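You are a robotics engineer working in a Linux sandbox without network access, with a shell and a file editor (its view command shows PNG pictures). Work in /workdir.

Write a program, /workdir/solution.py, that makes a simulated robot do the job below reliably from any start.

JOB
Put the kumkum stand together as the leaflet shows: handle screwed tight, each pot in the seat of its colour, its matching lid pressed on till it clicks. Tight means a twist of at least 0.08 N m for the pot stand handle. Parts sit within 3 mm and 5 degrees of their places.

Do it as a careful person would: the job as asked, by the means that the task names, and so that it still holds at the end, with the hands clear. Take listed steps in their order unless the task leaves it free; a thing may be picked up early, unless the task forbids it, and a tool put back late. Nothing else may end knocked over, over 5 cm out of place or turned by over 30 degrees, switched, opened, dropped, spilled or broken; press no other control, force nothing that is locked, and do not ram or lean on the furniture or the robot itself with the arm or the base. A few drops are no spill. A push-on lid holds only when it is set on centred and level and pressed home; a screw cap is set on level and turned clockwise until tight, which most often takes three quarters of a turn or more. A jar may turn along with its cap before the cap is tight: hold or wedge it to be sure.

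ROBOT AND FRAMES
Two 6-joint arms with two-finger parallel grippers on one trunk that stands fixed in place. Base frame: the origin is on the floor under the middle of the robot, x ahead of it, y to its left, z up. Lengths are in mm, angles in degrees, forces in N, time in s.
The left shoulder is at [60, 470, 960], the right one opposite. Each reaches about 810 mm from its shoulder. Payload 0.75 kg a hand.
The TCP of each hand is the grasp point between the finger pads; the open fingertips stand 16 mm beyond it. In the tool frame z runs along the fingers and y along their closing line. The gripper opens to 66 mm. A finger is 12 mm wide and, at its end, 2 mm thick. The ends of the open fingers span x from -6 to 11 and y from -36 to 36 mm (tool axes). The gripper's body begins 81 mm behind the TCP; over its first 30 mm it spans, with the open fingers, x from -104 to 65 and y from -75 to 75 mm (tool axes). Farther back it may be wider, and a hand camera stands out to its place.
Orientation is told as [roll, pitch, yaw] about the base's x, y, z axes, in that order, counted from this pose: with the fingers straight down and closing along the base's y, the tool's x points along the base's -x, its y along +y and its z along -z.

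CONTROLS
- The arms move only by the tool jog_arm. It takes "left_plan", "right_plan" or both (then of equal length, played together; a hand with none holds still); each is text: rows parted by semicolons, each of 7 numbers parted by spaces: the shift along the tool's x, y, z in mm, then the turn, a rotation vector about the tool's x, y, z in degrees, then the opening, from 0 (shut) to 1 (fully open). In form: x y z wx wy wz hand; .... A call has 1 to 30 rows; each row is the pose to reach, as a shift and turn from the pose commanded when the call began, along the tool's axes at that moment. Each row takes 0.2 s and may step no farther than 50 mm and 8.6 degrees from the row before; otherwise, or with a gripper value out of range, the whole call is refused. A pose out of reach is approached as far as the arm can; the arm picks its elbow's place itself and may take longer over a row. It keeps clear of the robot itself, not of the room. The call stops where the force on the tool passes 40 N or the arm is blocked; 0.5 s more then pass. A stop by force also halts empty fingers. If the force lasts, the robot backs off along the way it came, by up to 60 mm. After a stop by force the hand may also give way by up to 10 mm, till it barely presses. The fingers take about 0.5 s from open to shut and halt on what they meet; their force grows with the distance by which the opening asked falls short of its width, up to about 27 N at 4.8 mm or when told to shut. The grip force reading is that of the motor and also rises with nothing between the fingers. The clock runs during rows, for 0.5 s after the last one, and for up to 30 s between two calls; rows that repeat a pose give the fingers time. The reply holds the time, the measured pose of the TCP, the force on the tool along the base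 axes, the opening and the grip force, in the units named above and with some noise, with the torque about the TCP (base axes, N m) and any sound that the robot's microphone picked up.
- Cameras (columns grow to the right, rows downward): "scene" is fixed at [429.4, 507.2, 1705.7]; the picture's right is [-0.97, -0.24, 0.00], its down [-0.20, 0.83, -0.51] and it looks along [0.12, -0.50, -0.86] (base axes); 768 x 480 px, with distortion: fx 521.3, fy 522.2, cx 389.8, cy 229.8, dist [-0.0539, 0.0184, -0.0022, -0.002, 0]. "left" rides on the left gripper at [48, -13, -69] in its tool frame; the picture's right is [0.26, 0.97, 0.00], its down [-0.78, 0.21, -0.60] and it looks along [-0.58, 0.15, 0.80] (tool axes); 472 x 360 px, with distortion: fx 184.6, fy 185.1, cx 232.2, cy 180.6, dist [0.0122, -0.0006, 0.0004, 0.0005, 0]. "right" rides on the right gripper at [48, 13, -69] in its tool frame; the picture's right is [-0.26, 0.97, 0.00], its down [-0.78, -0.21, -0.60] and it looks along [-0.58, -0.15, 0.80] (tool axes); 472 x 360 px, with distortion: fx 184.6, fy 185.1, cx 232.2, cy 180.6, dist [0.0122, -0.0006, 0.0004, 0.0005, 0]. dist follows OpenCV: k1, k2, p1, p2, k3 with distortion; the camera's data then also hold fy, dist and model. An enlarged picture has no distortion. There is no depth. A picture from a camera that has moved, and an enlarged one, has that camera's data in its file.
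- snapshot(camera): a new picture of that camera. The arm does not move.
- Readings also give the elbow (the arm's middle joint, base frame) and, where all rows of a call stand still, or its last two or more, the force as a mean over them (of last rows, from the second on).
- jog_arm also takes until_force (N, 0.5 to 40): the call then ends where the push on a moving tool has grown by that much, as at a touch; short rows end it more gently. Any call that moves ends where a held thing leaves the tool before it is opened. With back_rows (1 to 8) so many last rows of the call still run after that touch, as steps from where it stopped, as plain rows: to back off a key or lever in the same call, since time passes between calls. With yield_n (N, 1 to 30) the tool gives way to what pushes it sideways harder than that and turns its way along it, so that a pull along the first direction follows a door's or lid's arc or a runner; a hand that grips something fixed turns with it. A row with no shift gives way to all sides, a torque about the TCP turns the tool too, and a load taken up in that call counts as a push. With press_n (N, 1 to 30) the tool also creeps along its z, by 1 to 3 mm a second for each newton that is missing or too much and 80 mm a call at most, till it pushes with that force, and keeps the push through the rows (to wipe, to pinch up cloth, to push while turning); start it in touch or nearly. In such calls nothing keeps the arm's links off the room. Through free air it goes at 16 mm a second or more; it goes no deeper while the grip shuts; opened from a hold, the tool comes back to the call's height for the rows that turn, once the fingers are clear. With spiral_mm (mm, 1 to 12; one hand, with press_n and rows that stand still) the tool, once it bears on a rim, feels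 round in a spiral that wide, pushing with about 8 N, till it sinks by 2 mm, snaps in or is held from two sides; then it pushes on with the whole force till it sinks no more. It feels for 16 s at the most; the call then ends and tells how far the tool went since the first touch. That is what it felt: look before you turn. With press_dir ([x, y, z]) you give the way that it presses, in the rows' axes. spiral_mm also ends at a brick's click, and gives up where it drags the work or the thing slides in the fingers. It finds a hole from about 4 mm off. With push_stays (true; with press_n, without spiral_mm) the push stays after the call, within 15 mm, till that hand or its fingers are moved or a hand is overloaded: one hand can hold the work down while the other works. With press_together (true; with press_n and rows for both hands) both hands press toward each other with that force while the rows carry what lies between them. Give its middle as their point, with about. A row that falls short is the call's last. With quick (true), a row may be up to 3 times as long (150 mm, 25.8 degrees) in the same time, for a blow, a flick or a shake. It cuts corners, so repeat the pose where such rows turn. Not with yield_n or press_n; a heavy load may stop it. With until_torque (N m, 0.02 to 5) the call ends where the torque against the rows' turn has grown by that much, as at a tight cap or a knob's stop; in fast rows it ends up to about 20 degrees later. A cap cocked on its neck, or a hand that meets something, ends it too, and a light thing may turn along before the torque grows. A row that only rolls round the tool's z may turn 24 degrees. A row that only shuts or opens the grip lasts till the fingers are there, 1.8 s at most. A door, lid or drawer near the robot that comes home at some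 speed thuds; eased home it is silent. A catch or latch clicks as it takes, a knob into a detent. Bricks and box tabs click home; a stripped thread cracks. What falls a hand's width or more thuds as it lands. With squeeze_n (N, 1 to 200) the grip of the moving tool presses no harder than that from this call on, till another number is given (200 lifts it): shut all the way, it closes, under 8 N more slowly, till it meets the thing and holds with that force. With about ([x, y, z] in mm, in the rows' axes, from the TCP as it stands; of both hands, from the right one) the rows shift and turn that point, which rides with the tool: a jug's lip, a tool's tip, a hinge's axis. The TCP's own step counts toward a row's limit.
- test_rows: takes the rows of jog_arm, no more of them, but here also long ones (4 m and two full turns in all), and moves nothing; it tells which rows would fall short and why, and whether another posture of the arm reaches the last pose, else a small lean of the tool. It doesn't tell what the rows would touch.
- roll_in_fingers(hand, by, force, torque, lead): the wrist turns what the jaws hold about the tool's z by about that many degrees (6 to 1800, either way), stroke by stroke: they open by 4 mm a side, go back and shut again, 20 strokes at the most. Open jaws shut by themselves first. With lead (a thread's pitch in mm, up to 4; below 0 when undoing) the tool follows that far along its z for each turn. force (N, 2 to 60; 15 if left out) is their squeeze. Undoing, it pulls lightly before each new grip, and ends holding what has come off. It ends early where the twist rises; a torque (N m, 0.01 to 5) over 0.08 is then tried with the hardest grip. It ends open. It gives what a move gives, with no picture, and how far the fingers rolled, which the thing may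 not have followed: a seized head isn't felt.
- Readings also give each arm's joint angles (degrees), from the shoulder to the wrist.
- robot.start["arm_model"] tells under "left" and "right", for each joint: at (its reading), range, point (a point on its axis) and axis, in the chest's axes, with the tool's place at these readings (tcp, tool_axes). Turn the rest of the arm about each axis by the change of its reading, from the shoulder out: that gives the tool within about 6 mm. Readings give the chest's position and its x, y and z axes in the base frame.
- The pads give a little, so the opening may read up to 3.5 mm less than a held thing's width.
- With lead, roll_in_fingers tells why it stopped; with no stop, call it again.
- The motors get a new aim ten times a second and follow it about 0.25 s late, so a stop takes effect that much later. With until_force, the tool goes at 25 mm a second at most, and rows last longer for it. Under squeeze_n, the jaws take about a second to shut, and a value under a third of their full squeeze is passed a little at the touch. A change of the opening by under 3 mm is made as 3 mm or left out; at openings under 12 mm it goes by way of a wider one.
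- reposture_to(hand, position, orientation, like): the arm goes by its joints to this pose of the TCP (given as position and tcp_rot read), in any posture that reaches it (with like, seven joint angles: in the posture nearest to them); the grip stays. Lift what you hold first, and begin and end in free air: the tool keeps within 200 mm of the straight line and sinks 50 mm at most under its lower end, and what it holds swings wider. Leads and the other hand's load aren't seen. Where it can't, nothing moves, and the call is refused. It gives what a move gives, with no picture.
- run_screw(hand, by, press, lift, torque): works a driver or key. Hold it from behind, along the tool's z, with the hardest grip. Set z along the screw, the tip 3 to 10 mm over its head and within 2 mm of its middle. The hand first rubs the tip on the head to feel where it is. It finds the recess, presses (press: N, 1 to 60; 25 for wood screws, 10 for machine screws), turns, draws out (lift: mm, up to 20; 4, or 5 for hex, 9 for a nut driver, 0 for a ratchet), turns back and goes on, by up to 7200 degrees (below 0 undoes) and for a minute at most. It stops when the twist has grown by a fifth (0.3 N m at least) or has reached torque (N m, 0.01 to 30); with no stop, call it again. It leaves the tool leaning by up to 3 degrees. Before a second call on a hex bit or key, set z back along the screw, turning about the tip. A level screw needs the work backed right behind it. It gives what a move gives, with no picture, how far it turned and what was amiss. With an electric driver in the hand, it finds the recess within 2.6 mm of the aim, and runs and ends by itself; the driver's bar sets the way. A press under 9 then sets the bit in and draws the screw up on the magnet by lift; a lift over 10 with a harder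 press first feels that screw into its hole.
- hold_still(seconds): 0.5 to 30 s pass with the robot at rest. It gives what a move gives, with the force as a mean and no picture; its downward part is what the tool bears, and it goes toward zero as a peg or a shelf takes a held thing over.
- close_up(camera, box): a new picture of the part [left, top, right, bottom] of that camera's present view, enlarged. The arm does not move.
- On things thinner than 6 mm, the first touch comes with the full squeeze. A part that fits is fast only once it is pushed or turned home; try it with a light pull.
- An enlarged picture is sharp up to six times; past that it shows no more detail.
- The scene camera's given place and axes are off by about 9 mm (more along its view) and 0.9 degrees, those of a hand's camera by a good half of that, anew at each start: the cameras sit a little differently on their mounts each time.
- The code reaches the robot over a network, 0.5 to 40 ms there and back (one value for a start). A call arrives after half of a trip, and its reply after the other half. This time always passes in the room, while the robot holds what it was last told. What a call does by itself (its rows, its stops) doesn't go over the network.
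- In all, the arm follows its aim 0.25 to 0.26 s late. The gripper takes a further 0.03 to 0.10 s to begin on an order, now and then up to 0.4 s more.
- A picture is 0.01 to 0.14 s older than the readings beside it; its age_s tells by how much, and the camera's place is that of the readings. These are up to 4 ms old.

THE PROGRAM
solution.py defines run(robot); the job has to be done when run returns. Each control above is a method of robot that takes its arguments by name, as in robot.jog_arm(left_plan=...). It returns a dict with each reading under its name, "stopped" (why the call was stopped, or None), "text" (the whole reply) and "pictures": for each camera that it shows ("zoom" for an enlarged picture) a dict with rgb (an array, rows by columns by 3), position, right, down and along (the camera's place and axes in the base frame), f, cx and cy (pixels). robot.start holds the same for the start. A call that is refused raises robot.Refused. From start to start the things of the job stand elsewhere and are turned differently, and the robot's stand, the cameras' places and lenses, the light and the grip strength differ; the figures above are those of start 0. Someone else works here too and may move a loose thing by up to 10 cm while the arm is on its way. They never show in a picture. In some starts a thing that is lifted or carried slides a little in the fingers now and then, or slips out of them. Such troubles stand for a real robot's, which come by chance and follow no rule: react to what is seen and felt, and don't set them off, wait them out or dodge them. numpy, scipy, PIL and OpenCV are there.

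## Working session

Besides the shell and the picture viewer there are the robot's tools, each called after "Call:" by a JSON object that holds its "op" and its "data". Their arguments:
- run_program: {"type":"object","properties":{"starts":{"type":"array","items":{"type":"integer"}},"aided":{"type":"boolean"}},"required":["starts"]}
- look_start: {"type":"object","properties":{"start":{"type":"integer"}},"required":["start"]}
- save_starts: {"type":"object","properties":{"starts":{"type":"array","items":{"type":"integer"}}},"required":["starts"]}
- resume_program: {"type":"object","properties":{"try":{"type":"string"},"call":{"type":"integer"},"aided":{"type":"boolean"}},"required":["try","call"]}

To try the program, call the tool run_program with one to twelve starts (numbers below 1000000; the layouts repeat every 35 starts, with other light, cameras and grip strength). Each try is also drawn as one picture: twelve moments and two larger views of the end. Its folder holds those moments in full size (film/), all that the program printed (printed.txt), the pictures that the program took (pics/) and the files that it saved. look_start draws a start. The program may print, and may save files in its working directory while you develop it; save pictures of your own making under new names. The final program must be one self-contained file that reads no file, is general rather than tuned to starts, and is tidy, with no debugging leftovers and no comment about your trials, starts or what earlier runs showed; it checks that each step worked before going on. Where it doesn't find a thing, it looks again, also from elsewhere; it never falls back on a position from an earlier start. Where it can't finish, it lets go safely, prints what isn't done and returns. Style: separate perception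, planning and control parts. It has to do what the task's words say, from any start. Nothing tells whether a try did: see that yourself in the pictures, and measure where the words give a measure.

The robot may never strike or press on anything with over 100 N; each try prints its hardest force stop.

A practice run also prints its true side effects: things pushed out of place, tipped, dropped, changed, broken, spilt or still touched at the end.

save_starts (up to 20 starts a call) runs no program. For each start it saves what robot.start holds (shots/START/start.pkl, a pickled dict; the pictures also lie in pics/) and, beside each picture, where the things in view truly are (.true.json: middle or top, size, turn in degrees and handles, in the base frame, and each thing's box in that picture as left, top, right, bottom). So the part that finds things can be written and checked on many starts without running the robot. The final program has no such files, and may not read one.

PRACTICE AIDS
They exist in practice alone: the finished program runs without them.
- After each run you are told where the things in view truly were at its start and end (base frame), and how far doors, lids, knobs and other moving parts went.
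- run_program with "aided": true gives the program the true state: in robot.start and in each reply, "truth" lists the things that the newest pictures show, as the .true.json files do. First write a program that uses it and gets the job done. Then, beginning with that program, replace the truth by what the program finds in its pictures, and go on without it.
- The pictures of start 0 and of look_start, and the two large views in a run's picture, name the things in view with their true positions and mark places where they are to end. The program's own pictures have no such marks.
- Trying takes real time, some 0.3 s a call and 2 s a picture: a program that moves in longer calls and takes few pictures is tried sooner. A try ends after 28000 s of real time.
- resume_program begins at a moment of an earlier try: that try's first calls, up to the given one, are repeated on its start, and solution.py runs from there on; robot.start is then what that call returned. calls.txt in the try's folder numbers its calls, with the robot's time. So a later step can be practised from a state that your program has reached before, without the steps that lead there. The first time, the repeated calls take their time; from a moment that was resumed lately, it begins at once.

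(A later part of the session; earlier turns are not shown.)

```bash
cd /workdir; cat src/c_vision.py
```

```text
# ----------------------------------------------------------------------------------------
# Perception: finding and measuring shapes in pictures
# ----------------------------------------------------------------------------------------

# Edges of a finger in the tool frame, y counted from its pad: the tip, the back and the front.
FINGER_EDGES = np.array([[(7.4, 0.1, 16), (-2.4, 0.1, 16)],
                         [(-2.4, 0.1, 16), (-16.6, 4.0, -24)],
                         [(7.4, 2.05, 16), (13.6, 14.55, -14)]])
FINGER_HULLS = (np.array([(7.4, 0, 16), (7.4, 2, 16), (-2.4, 0, 16), (-30, 7, -62), (-30, 34, -62),
                          (20, 27, -44), (17, 3, -30), (20, 34, -62)]),
                np.array([(17, 3, -30), (27, 5, -48), (27, 26, -46), (22, 36, -46), (10, 36, -58), (10, 5, -58)]))


def given_camera(picture):
    axes = np.array([picture["right"], picture["down"], picture["along"]], float).T
    return pose(picture["position"], Rotation.from_matrix(axes).as_matrix())


class View:
    """A picture without distortion, and the pose of the camera that took it."""

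    def __init__(self, picture, camera):
        self.camera, self.eye = camera, camera[:3, 3]
        self.focal, self.middle = picture["f"], np.array([picture["cx"], picture["cy"]])
        rgb = np.ascontiguousarray(picture["rgb"])
        self.size = np.array(rgb.shape[1::-1])
        self.clear = np.ones(rgb.shape[:2], np.uint8)
        if picture.get("dist") is not None:
            ideal = np.array([[self.focal, 0, self.middle[0]], [0, self.focal, self.middle[1]], [0, 0, 1.0]])
            lens = ideal.copy()
            lens[1, 1] = picture.get("fy", self.focal)
            rgb, self.clear = (cv2.undistort(image, lens, np.array(picture["dist"], float), None, ideal)
                               for image in (rgb, self.clear))
        self.clear = cv2.erode(self.clear, np.ones((5, 5), np.uint8), borderValue=0)
        self.rgb = rgb
        red, green, blue = cv2.split(cv2.GaussianBlur(np.log(rgb.astype(np.float32) + 20), (0, 0), 0.8))
        self.features = cv2.merge([(red + green + blue) * 0.45, (red - green) * 2.0, (green - blue) * 1.5])
        self.paint = self._paint(cv2.GaussianBlur(rgb.astype(np.float32), (0, 0), 0.8))
        self.fields = {}

    def seen_from(self, camera):
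        """The same picture, with its camera's pose told in another frame."""
        other = copy.copy(self)
        other.camera, other.eye = camera, camera[:3, 3]
        return other

    @staticmethod
    def _paint(rgb):
        """How surely each pixel is red, yellow or green paint rather than wood, metal or paper."""
        red, green, blue = cv2.split(np.log(rgb + 6))
        warm, sunny = red - green, green - blue
        redness = (warm - 0.5 * np.maximum(sunny, 0) - 0.5) / 0.35
        yellowness = (sunny - 0.6 * np.maximum(warm, 0) - 0.62) / 0.4
        greenness = (-warm - 0.08) / 0.25
        return np.clip(cv2.merge([redness, yellowness, greenness]), 0, 1)

    def project(self, points):
        local = (points - self.eye) @ self.camera[:3, :3]
        return local[..., :2] / np.maximum(local[..., 2:], 1.0) * self.focal + self.middle

    def rays(self, pixels):
        return np.c_[(pixels - self.middle) / self.focal, np.ones(len(pixels))] @ self.camera[:3, :3].T

    def pixels_per_mm(self, point):
        return self.focal / max((point - self.eye) @ self.camera[:3, 2], 1.0)

    def normals(self, points, tangents):
        along = self.project(points + 0.1 * tangents) - self.project(points)
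        return along[..., ::-1] * [1, -1] / np.maximum(np.linalg.norm(along, axis=-1, keepdims=True), 1e-9)

    def shows(self, pixels):
        column, row = np.moveaxis(np.clip(np.round(pixels), 0, self.size - 1).astype(int), -1, 0)
        return self.clear[row, column] > 0

    def mask_fingers(self, tool, opening):
        for way in (1, -1):
            for hull in FINGER_HULLS:
                corners = self.project(apply(tool, (hull + [0, opening / 2, 0]) * [1, way, 1]))
                polygon = cv2.convexHull(np.clip(corners, -2e4, 2e4).astype(np.int32))
                cv2.fillConvexPoly(self.clear, polygon, 0)
                cv2.polylines(self.clear, [polygon], True, 0, int(2.5 * self.pixels_per_mm(tool[:3, 3])) + 2)

    def edge_field(self, blur):
        """At each pixel the direction (as a doubled angle) and the clarity of an edge nearby."""
        level = round(3 * np.log2(max(blur, 0.5)))
        if level not in self.fields:
            self.fields[level] = self._edge_field(2 ** (level / 3))
        return self.fields[level]

    def _edge_field(self, blur):
        smooth = cv2.GaussianBlur(self.features, (0, 0), max(0.5 * blur, 0.3))
        scale = np.hypot(0.8, 0.5 * blur) / 8
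        dx, dy = cv2.Sobel(smooth, -1, 1, 0, scale=scale), cv2.Sobel(smooth, -1, 0, 1, scale=scale)
        xx, xy, yy = ((a * b).sum(axis=2) for a, b in ((dx, dx), (dx, dy), (dy, dy)))
        energy = xx + yy + 1e-9
        field = cv2.merge([xx - yy, 2 * xy]) / (energy + 0.06 * np.sqrt(energy))[..., None]
        return cv2.GaussianBlur(field, (0, 0), max(0.4 * blur, 0.3))

    def nearest_edges(self, pixels, normals, reach):
        """Along each normal: the offset of the likeliest edge in pixels, and its clarity (0 to 1)."""
        offsets = np.arange(-reach - 1, reach + 1.01, 0.5)
        profiles = sample(self.features, pixels[:, None] + normals[:, None] * offsets[:, None])
        slopes, offsets = np.linalg.norm(profiles[:, 2:] - profiles[:, :-2], axis=2), offsets[2:-2]
        before, here, after = slopes[:, :-2], slopes[:, 1:-1], slopes[:, 2:]
        merit = ((here >= after) & (here > before)) * here / (here + 0.1) * np.exp(-(offsets / reach) ** 2 / 0.72)
        best = np.arange(len(pixels)), merit.argmax(axis=1)
        before, here, after = before[best], here[best], after[best]
        found = offsets[best[1]] + np.clip(0.25 * (before - after) / np.minimum(before - 2 * here + after, -1e-6), -1, 1)
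        return found, (merit[best] > 0) * here ** 2 / (here ** 2 + 0.04 ** 2)


def sample(image, pixels):
    pixels = pixels.astype(np.float32)
    return cv2.remap(image, pixels[..., 0], pixels[..., 1], cv2.INTER_LINEAR)


def unhidden(view, points, others):
    """Which of these points (base frame) no other (shape, pose) hides."""
    free = np.ones(len(points), bool)
    for shape, frame in others:
        back = inverse(frame)
        free &= ~shape.hides(apply(back, points), apply(back, view.eye))
    return free


def seen_outline(view, shape, frame, spacing, others=()):
    """The shape's outline (in its own frame), less what other things hide."""
    points, tangents = shape.outline(apply(inverse(frame), view.eye), spacing)
    free = unhidden(view, apply(frame, points), others)
    return points[free], tangents[free]


def edge_scores(view, field, points, tangents, shifts):
    """How well a shifted outline lies on edges, and which share of it is in the picture."""
    normals = view.normals(points, tangents)
    pixels = view.project(points + shifts[:, None])
    shown = view.shows(pixels)
    doubled = np.c_[normals[:, 0] ** 2 - normals[:, 1] ** 2, 2 * normals[:, 0] * normals[:, 1]]
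    agreement = np.sum(sample(field, pixels) * doubled, axis=2) * shown
    return agreement.sum(axis=1) / np.maximum(shown.sum(axis=1), 0.7 * len(points)), shown.mean(axis=1)


def paint_scores(view, points, colours, shifts):
    """How much paint shows where it should, less what shows where it should not."""
    if not (colours >= 0).any():
        return np.zeros(len(shifts))
    pixels = view.project(points + shifts[:, None])
    shown, paint = view.shows(pixels), sample(view.paint, pixels)
    own = np.unique(colours[colours >= 0])
    painted = shown & (colours >= 0)
    hits = (paint[:, range(len(colours)), colours] * painted).sum(axis=1)
    strays = sum((paint[..., colour] * shown)[:, colours != colour].sum(axis=1) for colour in own) / len(own)
    return hits / (painted.sum(axis=1) + 0.03 * len(points)) - strays / np.maximum((shown & (colours < 0)).sum(axis=1), 20)


def seen_skin(view, shape, frame, others=()):
    """Surface points with their colours, and a ring of bare ground around the shape (base frame)."""
    eye = apply(inverse(frame), view.eye)
    points, colours = shape.skin(eye, 4.0 if shape.is_round else 7.0)
    ring = np.array([heading(angle) for angle in range(0, 360, 8)]) * (shape.radius + 6)
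    ring = np.vstack([ring, ring + UP * shape.height / 2])
    ring = ring[~shape.hides(ring, eye) & ~shape.hides(2 * ring - eye, eye)]
    points, colours = apply(frame, np.vstack([points, ring])), np.r_[colours, np.full(len(ring), -1)]
    free = unhidden(view, points, others)
    return points[free], colours[free]


def match_scores(view, field, shape, frame, shifts, others=()):
    """How much the picture looks like the shape at each shift from the pose."""
    points, tangents = seen_outline(view, shape, frame, 2.5 if shape.is_round else 6.0, others)
    if len(points) < 12:
        return np.zeros(len(shifts))
    edges, _ = edge_scores(view, field, apply(frame, points), tangents @ frame[:3, :3].T, shifts)
    return edges + 0.6 * paint_scores(view, *seen_skin(view, shape, frame, others), shifts)


def grid(*axes):
    return np.stack(np.meshgrid(*axes, indexing="ij"), axis=-1).reshape(-1, len(axes))


def steps(reach, step):
    count = int(np.ceil(reach / step))
    return np.arange(-count, count + 1) * step


def search_near(view, shape, frame, reach, others=(), spin=0.0, depth=0.06):
    """The best match within reach (mm, across the line of sight) and spin (degrees), coarse to fine."""
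    for step in (np.clip(reach / 9, 1.0, 1.4 if shape.is_round else 4.0), 0.7):
        middle = apply(frame, UP * shape.height / 2)
        sight = unit(middle - view.eye)
        across = unit(np.cross(sight, view.camera[:3, 1]))
        far = depth * np.linalg.norm(middle - view.eye)
        shifts = grid(steps(reach, step), steps(reach, step), np.linspace(-far, far, 5)) @ np.array(
            [across, np.cross(sight, across), sight])
        field = view.edge_field(step * view.pixels_per_mm(middle))
        turned = [frame @ pose(rotation=turn(UP * angle)) for angle in steps(spin, max(1.5 * step, spin / 40))]
        scores = np.array([match_scores(view, field, shape, each, shifts, others) for each in turned])
        scores -= 0.04 * (shifts @ sight / far) ** 2
        best_turn, best_shift = np.unravel_index(scores.argmax(), scores.shape)
        frame = shifted(turned[best_turn], shifts[best_shift])
        reach, spin, depth = 1.2 * step, min(spin, max(0.7 * step, spin / 70)), depth / 3
    return frame


def scan(view, shape, around, reach, count):
    """The points of a level at which the picture looks most like a round shape, best first."""
    tile, step = 63.0, 3.0
    shifts = grid(steps(tile / 2, step), steps(tile / 2, step), [0.0])
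    found = []
    for middle in around + grid(steps(reach - tile / 2, tile), steps(reach - tile / 2, tile), [0.0]):
        scale = view.pixels_per_mm(middle)
        if on_table(middle, tile / 2) and 0.3 < scale < 20 and view.shows(view.project(middle + shifts)).any():
            scores = match_scores(view, view.edge_field(step * scale), shape, pose(middle), shifts)
            found.append((scores.max(), middle + shifts[scores.argmax()]))
    points = []
    for _, point in sorted(found, key=lambda each: -each[0]):
        if all(np.linalg.norm(point - other) > 15 for other in points):
            points.append(point)
    return points[:count]


def stand_guesses(view, fitted, around, reach, count):
    """Poses of the stand that pairs of seats suggest, best first."""
    seats = {colour: scan(view, seat_shape(colour, fitted), around, reach + SEAT_CIRCLE, 4) for colour in COLOURS}
    shape, found = stand_shape(fitted), []
    for first, second in itertools.combinations(COLOURS, 2):
        span = seat_middle(second) - seat_middle(first)
        for a, b in itertools.product(seats[first], seats[second]):
            if abs(np.linalg.norm(b - a) / np.linalg.norm(span) - 1) < 0.2:
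                axes = turn(UP * (bearing(b - a) - bearing(span)))
                frame = pose((a + b) / 2 - axes @ (seat_middle(first) + span / 2), axes)
                field = view.edge_field(5 * view.pixels_per_mm(frame[:3, 3]))
                found.append((match_scores(view, field, shape, frame, np.zeros((1, 3)))[0], frame))
    return [frame for _, frame in sorted(found, key=lambda each: -each[0])[:count]]


def snap_to_edges(views, outline, frame, prior, doubt, reaches, pivot):
    """Moves a pose till an outline lies on the pictures' edges.

    outline(view, frame) gives points and tangents in the frame. The pose is drawn toward the
    prior, which has the given doubt (mm and degrees, base axes, at the pivot). Returns the
    pose, the share of the outline that lies on an edge, and how many points were in sight."""
    frame, prior = frame @ pose(pivot), prior @ pose(pivot)
    firmness = np.diag(1.0 / np.square(doubt))
    support = count = 0
    for turn_number, reach in enumerate(reaches):
        if turn_number % 3 == 0:
            outlines = [outline(view, frame @ pose(-pivot)) for view in views]
        matrix, vector = firmness.copy(), firmness @ pose_error(frame, prior)
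        support = count = 0
        for view, (points, tangents) in zip(views, outlines):
            points = apply(frame, points - pivot)
            shown = view.shows(view.project(points))
            if not shown.any():
                continue
            points, tangents = points[shown], tangents[shown] @ frame[:3, :3].T
            pixels, normals, scale = view.project(points), view.normals(points, tangents), view.pixels_per_mm(frame[:3, 3])
            offsets, clarity = view.nearest_edges(pixels, normals, max(reach * scale, 1.8))
            pull = np.stack([np.sum((view.project(points + 0.1 * axis) - pixels) * normals, axis=1) / 0.1
                             for axis in np.eye(3)], axis=1)
            rows = np.c_[pull, np.radians(np.cross(points - frame[:3, 3], pull))]
            weights = clarity / (1 + (offsets / max(0.4 * reach * scale, 0.6)) ** 2) / (0.8 + (0.4 * scale) ** 2)
            matrix += rows.T @ (rows * weights[:, None])
            vector += rows.T @ (weights * offsets)
            support += np.sum(clarity * (np.abs(offsets) < max(0.35 * scale, 0.7)))
            count += len(points)
        frame = nudged(frame, np.linalg.solve(matrix, vector))
    return frame @ pose(-pivot), support / max(count, 1), count


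Sighting = namedtuple("Sighting", "frame support length paint")
SNAP_REACHES = (2.5, 2.0, 2.0, 1.5, 1.5, 1.2, 1.0, 1.0, 0.8, 0.7, 0.7, 0.6)


def measure(view, shape, frame, prior, doubt, others=(), reaches=SNAP_REACHES):
    """The shape's pose in all six degrees of freedom, from a close guess."""
    spacing = 1.2 if shape.is_round else 2.0
    frame, support, count = snap_to_edges(
        [view], lambda each, at: seen_outline(each, shape, at, spacing, others), frame, prior, doubt, reaches,
        UP * shape.height / 2)
    paint = paint_scores(view, *seen_skin(view, shape, frame, others), np.zeros((1, 3)))[0]
    return Sighting(frame, support, count * spacing, paint)


def locate_fingers(view, opening):
    """From a view given in the tool's frame: where the open fingers truly are in that frame."""
    points, tangents = [], []
    for way in (1, -1):
        for start, end in (FINGER_EDGES + [0, opening / 2, 0]) * [1, way, 1]:
            shares = np.linspace(0.08, 0.92, int(np.linalg.norm(end - start)))
            points += list(start + shares[:, None] * (end - start))
            tangents += [unit(end - start)] * len(shares)
    points, tangents = np.array(points), np.array(tangents)
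    shifts = grid(steps(14, 1.4), steps(12, 1.5), steps(16, 2.0))
    scores, _ = edge_scores(view, view.edge_field(1.5 * view.pixels_per_mm(np.zeros(3))), points, tangents, shifts)
    frame, support, _ = snap_to_edges([view], lambda *_: (points, tangents), pose(shifts[scores.argmax()]), np.eye(4),
                                      [8, 8, 8, 0.3, 0.3, 0.3], SNAP_REACHES, np.zeros(3))
    return frame, support


def merit(sighting):
    return sighting.support + 0.5 * sighting.paint


class Bench:
    """What is known of the things on the table, and how to tell them in a view."""

    LEAST = {"stand": (0.45, 0.35), "handle": (0.55, -1.0), "pot": (0.4, 0.15), "lid": (0.6, 0.3)}

    def __init__(self):
        self.poses = {}
        self.fitted = ()

    def shape(self, thing):
        return stand_shape(self.fitted) if thing == STAND else part_shape(thing)

    def others(self, thing):
        return [(self.shape(other), frame) for other, frame in self.poses.items() if other != thing]

    def place(self, part):
        return self.poses[STAND] @ pose(place_of(*part))

    def convincing(self, thing, sighting):
        support, paint = self.LEAST[thing.kind]
        return sighting.support > support and sighting.paint > paint and sighting.length > 70

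    def sight(self, view, thing, guess, reach, held=(), depth=0.05, spin=6.0, doubt=(25, 25, 15, 3, 3, 10)):
        """The thing near a guess; None if it is not there."""
        shape, others = self.shape(thing), self.others(thing) + list(held)
        near = search_near(view, shape, guess, reach, others, spin=spin * (thing == STAND), depth=depth)
        sighting = measure(view, shape, near, guess, doubt, others)
        return sighting if self.convincing(thing, sighting) else None

    def discover(self, view, thing, around, reach, held=()):
        """The thing anywhere within reach of a point; None if it is not there."""
        if thing == STAND:
            guesses = stand_guesses(view, self.fitted, np.r_[around[:2], TABLE_Z], reach, 2)
        else:
            guesses = [pose(point) for point in scan(view, self.shape(thing), np.r_[around[:2], TRAY_Z], reach, 4)]
        sightings = [self.sight(view, thing, guess, 8, held, 0.08) for guess in guesses]
        return max((each for each in sightings if each), key=merit, default=None)
```

```bash
cd /workdir; cat src/d_kinematics.py src/e_planning.py
```

```text
# ----------------------------------------------------------------------------------------
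# Planning: the arm's kinematics
# ----------------------------------------------------------------------------------------

FINGERS_DOWN = np.diag([-1.0, 1.0, -1.0])
MOVING_JOINTS = [0, 1, 3, 4, 5, 6]
WRIST_TO_TOOL = 200.0


def tool_axes(yaw, tilt=0.0, tilt_toward=None):
    """The tool turned by yaw, its fingers leaning by tilt toward a bearing (its own, if none)."""
    toward = heading(yaw if tilt_toward is None else tilt_toward)
    return turn(np.cross(toward, UP) * tilt) @ turn(UP * yaw) @ FINGERS_DOWN


def read_tool(reply, side):
    axes = Rotation.from_euler("xyz", reply[side + "_tcp_rot"], degrees=True).as_matrix()
    return pose(reply[side + "_position"], axes @ FINGERS_DOWN)


class Chain:
    """Forward and inverse kinematics of one arm, in the base frame."""

    def __init__(self, start, side):
        model = start["arm_model"][side]
        chest = pose(start["chest position"], np.array(start["chest axes"]).T)
        self.home = np.array(model["at"])[MOVING_JOINTS]
        self.limits = np.array(model["range"])[MOVING_JOINTS]
        self.points = apply(chest, np.array(model["point"])[MOVING_JOINTS])
        self.axes = np.array([unit(chest[:3, :3] @ model["axis"][i]) for i in MOVING_JOINTS])
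        axes = Rotation.from_matrix(np.array(model["tool_axes"]).T).as_matrix()
        self.home_tool = chest @ pose(model["tcp"], axes)
        self.shoulder = self.points[1]
        self.waist_sign = np.sign(self.axes[0] @ UP)
        self.roll_sign = np.sign(self.axes[5] @ self.home_tool[:3, 2])

    def forward(self, joints):
        """The tool's pose, and its motion (mm, degrees) for one degree of each joint."""
        frame, points, axes = np.eye(4), np.zeros((6, 3)), np.zeros((6, 3))
        turns = turn(self.axes * (joints - self.home)[:, None])
        for i in range(6):
            points[i], axes[i] = apply(frame, self.points[i]), frame[:3, :3] @ self.axes[i]
            frame = frame @ pose(self.points[i] - turns[i] @ self.points[i], turns[i])
        tool = frame @ self.home_tool
        return tool, np.vstack([np.radians(np.cross(axes, tool[:3, 3] - points)).T, axes.T])

    def tool(self, joints):
        return self.forward(joints)[0]

    def solve(self, goal, joints):
        """Joint angles for the goal, near the given ones; None if there are none."""
        joints = np.array(joints, float)
        weights = np.array([1, 1, 1, 4, 4, 4.0])
        for _ in range(60):
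            tool, jacobian = self.forward(joints)
            error = pose_error(tool, goal) * weights
            if np.linalg.norm(error) < 0.01:
                return joints
            jacobian = jacobian * weights[:, None]
            step = np.linalg.solve(jacobian.T @ jacobian + 0.02 * np.eye(6), jacobian.T @ error)
            joints += step * min(1.0, 20.0 / np.abs(step).max())
        return None

    def posture(self, goal):
        """Joint angles for the goal with the elbow up and room to move; None if there are none."""
        wrist = apply(goal, -UP * WRIST_TO_TOOL) - self.shoulder
        if not 250 < np.linalg.norm(wrist) < 583:
            return None
        roll = wrap(bearing(wrist) - bearing(goal[:3, 1]) + 90)
        joints = self.solve(goal, [self.waist_sign * bearing(wrist), 25, 75, 0, 70, self.roll_sign * roll])
        if joints is None:
            return None
        joints[5] = wrap(joints[5])
        roomy = (joints > self.limits[:, 0] + 6).all() and (joints < self.limits[:, 1] - 6).all()
        return joints if roomy and abs(joints[3]) < 80 and joints[4] > 15 else None

    def path(self, start, end, step):
        """Joint angles along a gently begun and ended move that keeps height and lean steady."""
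        first, last = self.tool(start), self.tool(end)
        spin = self.waist_sign * (end[0] - start[0]) - self.roll_sign * (end[5] - start[5])
        spin += wrap(bearing(last[:3, 1]) - bearing(first[:3, 1]) - spin)
        rest = turn_vector(first[:3, :3].T @ turn(-UP * spin) @ last[:3, :3])
        wrists = [apply(tool, -UP * WRIST_TO_TOOL) for tool in (first, last)]
        length = max(np.linalg.norm(last[:3, 3] - first[:3, 3]), np.linalg.norm(wrists[1] - wrists[0])) / step
        count = int(np.ceil(1.5 * max(length, (abs(spin) + np.linalg.norm(rest)) / 7.5))) + 1
        joints, path = start, []
        for share in np.arange(1, count) / count:
            share = share ** 2 * (3 - 2 * share)
            axes = turn(UP * spin * share) @ first[:3, :3] @ turn(rest * share)
            position = wrists[0] + (wrists[1] - wrists[0]) * share + axes[:, 2] * WRIST_TO_TOOL
            position[2] = first[2, 3] + (last[2, 3] - first[2, 3]) * share
            joints = self.solve(pose(position, axes), joints)
            if joints is None:
                joints = start + (end - start) * share
            path.append(joints)
        return path + [end]


# ----------------------------------------------------------------------------------------
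# Planning: where to look from, how to grasp, and ways that touch nothing
# ----------------------------------------------------------------------------------------

FULL_OPENING = 66.0
WORK_SPOT = np.array([305.0, 10.0, TABLE_Z])

# How a thing is taken: the height on it that the pads meet, that point in the tool's frame,
# the thing's width there, and the opening with which the fingers come and go.
Grip = namedtuple("Grip", "height pad width opening")
GRIPS = {"stand": Grip(24.5, (2.5, 0, 11.5), 7.8, 28.0), "handle": Grip(64.7, (0, 0, 4), 25.0, 50.0),
         "pot": Grip(19.0, (2.0, 0, 9), 46.6, FULL_OPENING), "lid": Grip(27.0, (2.5, 0, 11), 14.0, 36.0)}


@functools.cache
def gripper_points(opening):
    """Points all over the fingers, the camera and the front of the gripper's body (tool frame)."""
    points = []
    for z in np.linspace(16, -81, 10):
        back, front, thick = (np.interp(z, [-81, -44, -14, 16], edge)
                              for edge in ([-30, -24, -13, -2.4], [27, 27, 14, 7.4], [36, 28, 15, 2]))
        half = opening / 2 + np.array([0, thick / 2, thick])
        points.append(grid(np.linspace(back, front, 4), np.r_[half, -half], [z]))
    points.append(grid(np.linspace(31, 65, 3), np.linspace(-30, 30, 5), [-62]))
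    points.append(grid(np.linspace(-104, 65, 12), np.linspace(-75, 75, 11), [-81]))
    return np.vstack(points)


def load_points(thing, in_hand):
    """Points around the underside of a held thing (tool frame)."""
    radius = stand_shape().radius if thing == STAND else part_shape(thing).radius
    return apply(in_hand, [heading(angle) * radius for angle in range(0, 360, 20)])


def posts(bench, but=()):
    """What stands on the table, as upright cylinders: x, y, radius and the height of the top."""
    frames = {**bench.poses, **{part: bench.place(part) for part in bench.fitted}}
    rows = [(0, 0, 0, 0)]
    for thing, frame in frames.items():
        if thing not in but:
            shape = stand_shape() if thing == STAND else part_shape(thing)
            height = SEAT_TOP if thing == STAND else shape.height
            rows.append((frame[0, 3], frame[1, 3], shape.radius, frame[2, 3] + height))
    return np.array(rows)


def clearance(tool, points, obstacles):
    points = apply(tool, points)[:, None]
    beside = np.linalg.norm(points[..., :2] - obstacles[:, :2], axis=2) - obstacles[:, 2]
    return np.maximum(beside, points[..., 2] - obstacles[:, 3]).min()


def strain(joints):
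    """How awkward a posture is: the arm stretched out, or the wrist straight or twisted."""
    return max(55 - joints[2], 0) * 0.3 + max(30 - joints[4], 0) * 0.3 + abs(joints[3]) * 0.03 + abs(joints[5]) * 0.01


def best_pose(chain, choices, points, obstacles, room):
    """Of (cost, tool pose) pairs, the cheapest pose that is in reach and leaves this much room."""
    best, lowest = None, np.inf
    for cost, tool in sorted(choices, key=lambda choice: choice[0]):
        free = clearance(tool, points, obstacles) if cost < lowest else 0.0
        cost += max(18 - free, 0)
        if free > room and cost < lowest:
            joints = chain.posture(tool)
            if joints is not None and chain.posture(shifted(tool, UP * 50)) is not None and cost + strain(joints) < lowest:
                best, lowest = tool, cost + strain(joints)
    return best


def grasp_pose(thing, frame, axes):
    grip = GRIPS[thing.kind]
    return pose(apply(frame, UP * grip.height) - axes @ grip.pad, axes)


def plan_grasp(chain, bench, thing, tilts):
    """The tool's pose for taking a thing, as upright as may be; None if it is out of reach."""
    frame = bench.poses[thing]
    azimuth = bearing(frame[:3, 3] - chain.shoulder)
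    choices = [(0.6 * tilt + 0.05 * abs(swing), grasp_pose(thing, frame, tool_axes(azimuth + swing, tilt)))
               for tilt in tilts for swing in range(-60, 61, 15)]
    return best_pose(chain, choices, gripper_points(GRIPS[thing.kind].opening), posts(bench, [thing]), 5.0)


def plan_placing(chain, bench, thing, in_hand, target, view=None):
    """The tool's pose that sets a held thing on the target, turned as suits the arm; or None.
    With a view (in the tool's frame), poses that show more of the stand are preferred."""
    tools = [target @ pose(rotation=turn(UP * angle)) @ inverse(in_hand) for angle in range(0, 360, 10)]
    costs = np.zeros(len(tools))
    if view:
        for i, tool in enumerate(tools):
            stand = inverse(shifted(tool, UP * 15)) @ bench.poses[STAND]
            points, _ = seen_outline(view, bench.shape(STAND), stand, 8.0, [(part_shape(thing), in_hand)])
            costs[i] = max(100 - view.shows(view.project(apply(stand, points))).sum(), 0) * 0.2
    beneath = [STAND, thing] + [Thing("pot", thing.colour)] * (thing.kind == "lid")
    return best_pose(chain, zip(costs, tools), gripper_points(GRIPS[thing.kind].opening), posts(bench, beneath), 8.0)


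def aligned(tool, in_hand, target):
    """The tool's pose, turned as little as may be, that puts a held round thing on the target."""
    held = tool @ in_hand
    return shifted(turned_about(tool, held[:3, 3], turn_between(held[:3, 2], target[:3, 2])), target[:3, 3] - held[:3, 3])


def vantage(chain, mount, point, distance, swing=0.0):
    """A pose from which the hand's camera sees the point aslant, clear of the fingers; or None."""
    for tilt, far in itertools.product((22, 14, 30, 6, 40), (distance, 1.3 * distance)):
        axes = tool_axes(bearing(point - chain.shoulder) + swing, tilt)
        tool = pose(point - axes @ (unit(np.array([-0.4, 0, 1])) * far + mount[:3, 3]), axes)
        if chain.posture(tool) is not None:
            return tool
    return None


def plan_slide(bench):
    """Poses of the stand on its way to the work spot, as far from the trays as may be."""
    start = bench.poses[STAND]
    yaw = bearing(start[:3, 0])
    lobes = np.array([seat_middle(colour) for colour in COLOURS])
    parts = posts(bench, [STAND, *bench.fitted])[:, :2]

    def room(way):
        points = np.vstack([apply(pose(a + (b - a) * share, start[:3, :3]), lobes)
                            for a, b in zip(way, way[1:]) for share in np.linspace(0.1, 1, 10)])
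        gaps = np.linalg.norm(points[:, None, :2] - parts, axis=2).min(axis=1)
        return -np.sum(np.maximum(120 - gaps, 0) ** 2) - sum(np.linalg.norm(b - a) for a, b in zip(way, way[1:]))

    first = np.r_[start[:2, 3], TABLE_Z]
    turning = max((WORK_SPOT + [45, y, 0] for y in range(-120, 121, 15)), key=lambda point: room([first, point, WORK_SPOT]))
    return [pose(turning, turn(UP * yaw))] * int(first[0] > turning[0]) + [pose(WORK_SPOT, turn(UP * np.clip(yaw, -5, 5)))]


def plan_route(chain, joints, goal, points, obstacles, around):
    """Postures that lead up, across and down to the goal, as low as leaves room all the way.
    The way may swing round a point. None if there is no such way."""
    start = chain.tool(joints)
    rims = TABLE_Z + 28 + max(tool[2, 3] - apply(tool, points)[:, 2].min() for tool in (start, goal))
    turnings = [around + heading(angle) * radius for angle in range(0, 360, 45) for radius in (70, 120)]
    turnings.sort(key=lambda point: sum(np.linalg.norm((point - tool[:3, 3])[:2]) for tool in (start, goal)))
    for height in rims + np.array([0, 25, 50, 80, 110, 150]):
        up, over = (shifted(tool, UP * max(height - tool[2, 3], 0)) for tool in (start, goal))
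        for via in [[]] + [[pose(np.r_[point[:2], over[2, 3]], over[:3, :3])] for point in turnings[:10]]:
            if all(clearance(tool, points, obstacles) > 14 for tool in via):
                stops = [joints if up[2, 3] < start[2, 3] + 1 else chain.posture(up)]
                stops += [chain.posture(tool) for tool in via + [over]]
                if all(stop is not None for stop in stops) and has_room(chain, stops, points, obstacles):
                    return stops
    return None


def has_room(chain, stops, points, obstacles):
    """Whether the way through these postures is nowhere much tighter than at its ends."""
    ends = [chain.tool(stops[0]), chain.tool(stops[-1])]
    for start, end in zip(stops, stops[1:]):
        for tool in map(chain.tool, chain.path(start, end, 25.0)):
            wanted = min([16.0] + [max(clearance(each, points, obstacles), 6.0) - 1
                                   + 0.1 * np.linalg.norm(each[:3, 3] - tool[:3, 3]) for each in ends])
            if clearance(tool, points, obstacles) < wanted:
                return False
    return True
```

```bash
cd /workdir; cat src/f_control.py src/g_task.py
```

```text
# ----------------------------------------------------------------------------------------
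# Control: one arm with its camera
# ----------------------------------------------------------------------------------------

class Trouble(Exception):
    """A step did not work out; the message says what was seen or felt."""


class Arm:
    """Moves an arm whose joints are soft, rub, and read a little off.

    The true joint angles are the readings plus offsets, which are learnt from things that are
    seen to stand level. A joint comes to rest short of its aim by a lag, which depends on the
    way that it last moved and is learnt from the readings."""

    def __init__(self, robot, side):
        self.robot, self.side = robot, side
        self.chain = Chain(robot.start, side)
        self.offsets = np.zeros(6)
        self.offset_doubt = np.diag(np.square([0.8, 0.9, 1.3, 2.0, 2.5, 1.0]))
        self.lags = np.array([[-0.12, -1.7, -0.1, -0.15, -1.1, -0.15], [0.1, 0.05, 0.6, 0.15, -0.8, 0.15]])
        self.ways = np.zeros(6, int)
        self.read = self.chain.home
        self.note(robot.start)
        self.aim = self.read + self.lags.mean(axis=0)
        self.opening = FULL_OPENING
        self.lens = robot.start["pictures"][side]
        self.given_mount = inverse(read_tool(robot.start, side)) @ given_camera(self.lens)
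        self.mount = self.given_mount

    @property
    def joints(self):
        return self.read + self.offsets

    @property
    def tool(self):
        return self.chain.tool(self.joints)

    @property
    def width(self):
        return self.reply[self.side + "_grip_width"]

    def note(self, reply):
        self.reply = reply
        self.read = np.array(reply[self.side + "_joint angles"])[MOVING_JOINTS]
        self._refine(read_tool(reply, self.side))
        return reply

    def _refine(self, read_pose):
        joints = self.chain.solve(read_pose, self.read)
        self.read = self.read if joints is None else joints

    # Moving

    def play(self, aims, **options):
        """Sends the aims (joint angles as commanded) as rows, in as few calls as will do."""
        rows = [row for last, aim in zip([self.aim] + aims, aims) for row in self._rows_between(last, aim)]
        for begin in range(0, len(rows), 30):
            back = inverse(self.chain.tool(self.aim))
            moves = [back @ self.chain.tool(row) for row in rows[begin:begin + 30]]
            self.jog([np.r_[move[:3, 3], turn_vector(move)] for move in moves], **options)
            if self.reply["stopped"]:
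                self.forget_aim()
                raise Trouble(f"the {self.side} arm stopped: {self.reply['stopped']}")
            self.aim = rows[begin:begin + 30][-1]

    def _rows_between(self, last, aim):
        change = pose_error(self.chain.tool(last), self.chain.tool(aim))
        if np.linalg.norm(change[:3]) < 46 and np.linalg.norm(change[3:]) < 8.2:
            return [aim]
        return self._rows_between(last, (last + aim) / 2) + self._rows_between((last + aim) / 2, aim)

    def jog(self, rows, **options):
        plan = ";".join(" ".join(f"{value:.3f}" for value in [*row, self.opening / FULL_OPENING]) for row in rows)
        return self.note(self.robot.jog_arm(**{self.side + "_plan": plan}, **options))

    def forget_aim(self):
        """After a call that chose its own aim, the next move has to learn it anew."""
        self.aim = self.read.copy()

    def follow(self, path, learn=True):
        """Leads the joints along a path of true angles, aiming ahead by their lags."""
        aims, last, aim = [], self.joints, self.aim
        for joints in path:
            moving = np.abs(joints - last) > 0.03
            self.ways = np.where(moving, joints > last, self.ways)
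            aim = np.where(moving, joints - self.offsets + self.lags[self.ways, range(6)], aim)
            last = np.where(moving, joints, last)
            aims.append(aim)
        moved = aim != self.aim
        self.play(aims + aims[-1:])
        if learn:
            short = np.clip(last - self.joints, -2.5, 2.5) * moved
            self.lags += 0.5 * short
            self.lags[self.ways, range(6)] += 0.2 * np.clip(short, -0.4, 0.4)

    def move(self, goal, step=28.0, learn=True):
        joints = self.chain.posture(goal)
        if joints is None:
            raise Trouble(f"the {self.side} arm does not reach {goal[:3, 3].round()}")
        self.follow(self.chain.path(self.joints, joints, step), learn)

    def settle(self, goal, within, point=(0, 0, 0), tries=4):
        """Moves to the goal till a point (tool frame) is this close to its place, seen from above."""
        for _ in range(tries):
            self.move(goal, step=8.0)
            error = apply(goal, point) - apply(self.tool, point)
            if np.linalg.norm(error * [1, 1, 0.5]) < within:
                break

    def lower(self, goal, beyond):
        """Sinks to the goal and at most this far beyond it, till something bears the load.
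        Returns how far above the goal the tool has come to rest."""
        self.move(shifted(goal, -UP * beyond), step=3.0, learn=False)
        return self.tool[2, 3] - goal[2, 3]

    def relax(self):
        """Stops pressing on whatever the tool touches."""
        self.play([self.read + self.lags[self.ways, range(6)]] * 2)

    def press(self, force, rows=6):
        """Pushes along the fingers with this force; the push lasts till it is eased."""
        return self.jog(np.zeros((rows, 6)), press_n=force)

    def ease(self):
        self.press(1, rows=10)
        self.aim = self.read + self.lags[self.ways, range(6)]

    def twist(self):
        """The torque against a clockwise turn of the tool."""
        return -np.dot(self.reply[self.side + "_torque"], self.tool[:3, 2])

    def roll(self, angle, step, **options):
        """Turns the tool about its own axis. Returns whether the call ran to its end."""
        count = int(np.clip(np.ceil(abs(angle) / step), 1, 29))
        self.jog([(0, 0, 0, 0, 0, angle * min(k + 1, count) / count) for k in range(count + 1)], **options)
        if self.reply["stopped"]:
            self.forget_aim()
        else:
            self.aim = self.aim + [0, 0, 0, 0, 0, angle * self.chain.roll_sign]
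        return not self.reply["stopped"]

    def grip(self, opening, **options):
        self.opening = opening
        self.jog(np.zeros((3, 6)), **options)

    # Seeing

    def look(self, points=None):
        """A view that shows these points (base frame) as large as may be; with none, the widest."""
        size = np.array(self.lens["rgb"].shape[1::-1], float)
        middle, zoom = size / 2, 1.0
        if points is not None:
            local = apply(inverse(self.tool @ self.mount), points)
            pixels = local[:, :2] / np.maximum(local[:, 2:], 1) * self.lens["f"] + [self.lens["cx"], self.lens["cy"]]
            low, high = np.clip([pixels.min(axis=0), pixels.max(axis=0)], 0, size)
            zoom = np.clip((size / np.maximum(high - low, 1)).min(), 1, 5)
            middle = np.clip((low + high) / 2, size / zoom / 2, size - size / zoom / 2)
        box = np.round(np.r_[middle - size / zoom / 2, middle + size / zoom / 2]).astype(int).tolist()
        picture = self.robot.close_up(camera=self.side, box=box)["pictures"]["zoom"]
        self._refine(given_camera(picture) @ inverse(self.given_mount))
        view = View(picture, self.tool @ self.mount)
        view.mask_fingers(self.tool, self.width)
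        return view

    def field_of_view(self, opening):
        """What the camera can see past the fingers, as a view in the tool's frame."""
        view = View(self.lens, self.mount)
        view.mask_fingers(np.eye(4), opening)
        return view

    def calibrate_camera(self):
        """Finds the camera's true place on the gripper from the open fingers."""
        fingers, support = locate_fingers(View(self.lens, self.given_mount), self.width)
        if support > 0.7:
            self.mount = inverse(fingers) @ self.given_mount
        return support > 0.7

    def learn_level(self, frame, height, doubt):
        """Corrects the offsets by a thing that was seen at this pose and is known to stand level
        at this height (doubt: of its height and its lean). Returns its corrected pose."""
        tool, jacobian = self.chain.forward(self.joints)
        rise = jacobian[2] + np.radians(np.cross(jacobian[3:].T, frame[:3, 3] - tool[:3, 3]))[:, 2]
        rows = np.array([rise, jacobian[3], jacobian[4]])
        errors = np.r_[height - frame[2, 3], turn_vector(turn_between(frame[:3, 2], UP))[:2]]
        self.offset_doubt += np.diag(np.square([0.0, 0.04, 0.06, 0.12, 0.12, 0.0]))
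        noise = np.diag(np.square([doubt[0], doubt[1], doubt[1]]))
        gain = self.offset_doubt @ rows.T @ np.linalg.inv(rows @ self.offset_doubt @ rows.T + noise)
        self.offsets = self.offsets + gain @ errors
        self.offset_doubt -= gain @ rows @ self.offset_doubt
        return self.tool @ inverse(tool) @ frame


# ----------------------------------------------------------------------------------------
# The job
# ----------------------------------------------------------------------------------------

SQUEEZE = 25.0
TIGHT = 0.16


def box_around(shape, frame, margin):
    reach = shape.radius + margin
    return apply(frame, [heading(angle) * reach + UP * z for angle in range(0, 360, 45) for z in (0, shape.height)])


class Job:
    def __init__(self, robot):
        self.robot = robot
        self.left, self.right = Arm(robot, "left"), Arm(robot, "right")
        self.bench = Bench()
        self.held = self.in_hand = None

    # Finding things

    def load(self, arm):
        """What the arm holds, as something that may hide other things."""
        return [(self.bench.shape(self.held), arm.tool @ self.in_hand)] if self.held else []

    def record(self, arm, thing, sighting):
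        distance = np.linalg.norm(sighting.frame[:3, 3] - apply(arm.tool, arm.mount[:3, 3]))
        height, doubt = (TABLE_Z, np.array([1.0, 0.5])) if thing == STAND else (TRAY_Z - 1, np.array([3.0, 2.0]))
        self.bench.poses[thing] = arm.learn_level(sighting.frame, height, doubt * max(distance / 150, 1) ** 2)

    def check(self, arm, thing, reach, spin=None):
        """Measures a thing anew near where it was last seen; False if it is not there."""
        frame = self.bench.poses[thing]
        view = arm.look(box_around(self.bench.shape(thing), frame, reach + 4))
        sighting = self.bench.sight(view, thing, frame, reach, self.load(arm), spin=spin or min(reach / 2, 6),
                                    doubt=(25, 25, 15, 3, 3, 10) if reach > 20 else (6, 6, 2, 0.8, 0.8, spin or 2))
        if sighting:
            self.record(arm, thing, sighting)
        return bool(sighting)

    def survey(self, arm, things, point, swing=0.0):
        """Looks over the table around a point for these things; returns those that were seen."""
        tool = vantage(arm.chain, arm.mount, np.r_[point[:2], TRAY_Z], 280, swing)
        if tool is None:
            return []
        self.travel(arm, tool)
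        view, seen = arm.look(np.r_[point[:2], TRAY_Z] + grid([-130, 130], [-150, 150], [0, 70])), []
        for thing in things:
            sighting = self.bench.discover(view.seen_from(arm.tool @ arm.mount), thing, point, 190, self.load(arm))
            if sighting:
                self.record(arm, thing, sighting)
                seen.append(thing)
        return seen

    # Moving about

    def travel(self, arm, goal):
        points = gripper_points(round(arm.width))
        if self.held:
            points = np.vstack([points, load_points(self.held, self.in_hand)])
        around = self.bench.poses[STAND][:3, 3] if STAND in self.bench.poses else WORK_SPOT
        stops = plan_route(arm.chain, arm.joints, goal, points, posts(self.bench), around)
        if stops is None:
            raise Trouble(f"the {arm.side} arm has no free way to {goal[:3, 3].round()}")
        for stop in stops + [arm.chain.posture(goal)]:
            if np.abs(stop - arm.joints).max() > 0.5:
                arm.follow(arm.chain.path(arm.joints, stop, 28.0))

    def park(self, arm):
        self.travel(arm, pose(arm.chain.shoulder * [0, 0.75, 0] + [360, 0, 930], tool_axes(0, 10)))

    # Taking and setting down

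    def take(self, arm, thing, tilts):
        grip = GRIPS[thing.kind]
        tool = plan_grasp(arm.chain, self.bench, thing, tilts)
        if tool is None:
            raise Trouble(f"{name_of(thing)} is out of reach")
        axes = tool[:3, :3]
        aslant = unit(axes[:, 0] * [1, 1, 0]) * (60 if thing == HANDLE else 0)
        self.travel(arm, shifted(tool, UP * 55 + aslant))
        arm.grip(FULL_OPENING)
        if not self.check(arm, thing, 30):
            raise Trouble(f"{name_of(thing)} is not where it was")
        arm.move(shifted(grasp_pose(thing, self.bench.poses[thing], axes), UP * (14 if thing == HANDLE else 26)))
        if not self.check(arm, thing, 8):
            raise Trouble(f"{name_of(thing)} is not where it was")
        arm.grip(grip.opening)
        tool = grasp_pose(thing, self.bench.poses[thing], axes)
        arm.move(shifted(tool, UP * 8), step=8.0)
        arm.settle(tool, 1.0, grip.pad)
        self.in_hand = inverse(arm.tool) @ self.bench.poses[thing]
        arm.grip(0.0, squeeze_n=SQUEEZE)
        if not -4.5 < arm.width - grip.width < 2.5:
            raise Trouble(f"the fingers closed to {arm.width} mm on {name_of(thing)}")
        self.held = thing
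        del self.bench.poses[thing]
        self.in_hand[1, 3] -= apply(self.in_hand, UP * grip.height)[1]

    def pick_up(self, arm, part, tilts):
        self.take(arm, part, tilts)
        arm.settle(shifted(arm.tool, UP * 22), 3.0)
        self.check_hold(arm)

    def check_hold(self, arm):
        """Measures how the held thing sits in the fingers."""
        shape = self.bench.shape(self.held)
        view = arm.look(box_around(shape, arm.tool @ self.in_hand, 8)).seen_from(arm.mount)
        near = search_near(view, shape, self.in_hand, 6, depth=0.04)
        sighting = measure(view, shape, near, self.in_hand, [4, 1, 3, 2, 4, 4])
        if not self.bench.convincing(self.held, sighting):
            raise Trouble(f"{name_of(self.held)} is not seen in the fingers")
        self.in_hand = sighting.frame

    def let_go(self, arm):
        thing, frame = self.held, arm.tool @ self.in_hand
        arm.relax()
        arm.grip(GRIPS[thing.kind].opening)
        self.held = None
        arm.move(shifted(arm.tool, UP * 45), step=10.0)
        return frame

    def set_down(self, arm, spot):
        thing = self.held
        tool = plan_placing(arm.chain, self.bench, thing, self.in_hand, pose(spot))
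        if tool is None:
            raise Trouble(f"{name_of(thing)} cannot be set down")
        self.travel(arm, shifted(tool, UP * 22))
        self.check_hold(arm)
        tool = aligned(arm.tool, self.in_hand, pose(spot))
        arm.settle(shifted(tool, UP * 8), 2.0)
        for beyond in (5, 10, 15):
            if arm.lower(tool, beyond) > 3 - beyond:
                break
        self.bench.poses[thing] = self.let_go(arm)

    def slide_stand(self, arm):
        """Draws the stand by its stud to where both arms reach it from above."""
        way = plan_slide(self.bench)
        self.take(arm, STAND, range(16, 50, 4))
        start = arm.tool @ self.in_hand
        level = inverse(pose(np.r_[start[:2, 3], TABLE_Z], turn(UP * bearing(start[:3, 0])))) @ arm.tool
        for frame in way:
            arm.move(frame @ level, step=14.0, learn=False)
        self.bench.poses[STAND] = self.let_go(arm)
        arm.grip(FULL_OPENING)
        if not self.check(arm, STAND, 15):
            raise Trouble("the stand is not where it was left")

    def bring_over(self, arm, part, gap, reach):
        """Holds a part this far over its place on the stand, both freshly measured."""
        self.check_hold(arm)
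        if not self.check(arm, STAND, reach):
            raise Trouble("the stand is not where it was")
        tool = aligned(arm.tool, self.in_hand, self.bench.place(part))
        arm.settle(shifted(tool, UP * gap), 0.7, self.in_hand[:3, 3])
        return tool

    def offer(self, arm, part, depth):
        """Sets the held part into its place, which it enters this far before it is home.
        Returns how far above its place it has come to rest."""
        tool = plan_placing(arm.chain, self.bench, part, self.in_hand, self.bench.place(part), arm.field_of_view(arm.width))
        if tool is None:
            raise Trouble(f"{name_of(part)} cannot be brought to its place")
        self.travel(arm, shifted(tool, UP * (depth + 24)))
        self.bring_over(arm, part, depth + 10, 25)
        tool = self.bring_over(arm, part, depth + 3, 6)
        arm.settle(shifted(tool, UP * (depth + 1.5)), 0.7, self.in_hand[:3, 3])
        arm.lower(tool, 2 - depth)
        return arm.lower(tool, 4)

    def grip_handle(self, arm, roll):
        """Takes the handle on the stand anew, with the wrist turned back. Returns how far the
        stand has turned since it was last seen."""
        arm.relax()
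        arm.grip(GRIPS["handle"].opening)
        arm.roll(roll - arm.read[5], 22)
        before = bearing(self.bench.poses[STAND][:3, 0])
        if not (self.check(arm, STAND, 8) or self.check(arm, STAND, 6, spin=180)):
            raise Trouble("the stand is not where it was")
        in_hand = inverse(grasp_pose(HANDLE, np.eye(4), FINGERS_DOWN))
        tool = aligned(arm.tool, in_hand, self.bench.place(HANDLE))
        arm.settle(shifted(tool, UP * 2), 0.8)
        arm.grip(0.0, squeeze_n=SQUEEZE)
        return wrap(before - bearing(self.bench.poses[STAND][:3, 0]))

    def tighten(self, arm):
        """Presses the stand to the table and turns the handle till the twist is firmly there."""
        arm.press(9)
        twists = []
        for turned in range(0, 80, 4):
            arm.roll(4, 1, press_n=9 if turned < 40 else 14)
            twists.append(arm.twist())
            if twists[-1] > TIGHT:
                twists.append(np.mean([arm.note(self.robot.hold_still(seconds=0.5)) and arm.twist() for _ in range(3)]))
                if twists[-1] > TIGHT:
                    break
        arm.roll(-1.0, 1)
        arm.ease()
        LOG('twists',np.round(twists,2).tolist())
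        return twists[-1] > TIGHT

    def screw_handle(self, arm):
        self.held, self.bench.fitted = None, (HANDLE,)
        for _ in range(9):
            arm.move(shifted(arm.tool, -UP * 14), learn=False)
            resisted = not arm.roll(160 - arm.read[5], 14, until_torque=0.05)
            dragged = abs(self.grip_handle(arm, -160)) > 8
            LOG('stroke',resisted,dragged,bearing(self.bench.poses[STAND][:3,0]))
            if resisted or dragged:
                askew = (bearing(self.bench.poses[STAND][:3, 0]) + 12) % 120 - 12
                if askew > 12:
                    arm.roll(askew, 8)
                    self.grip_handle(arm, -160)
                if self.tighten(arm):
                    break
        arm.grip(FULL_OPENING)
        arm.move(shifted(arm.tool, UP * 45), step=10.0)
        self.check(arm, STAND, 8)
```

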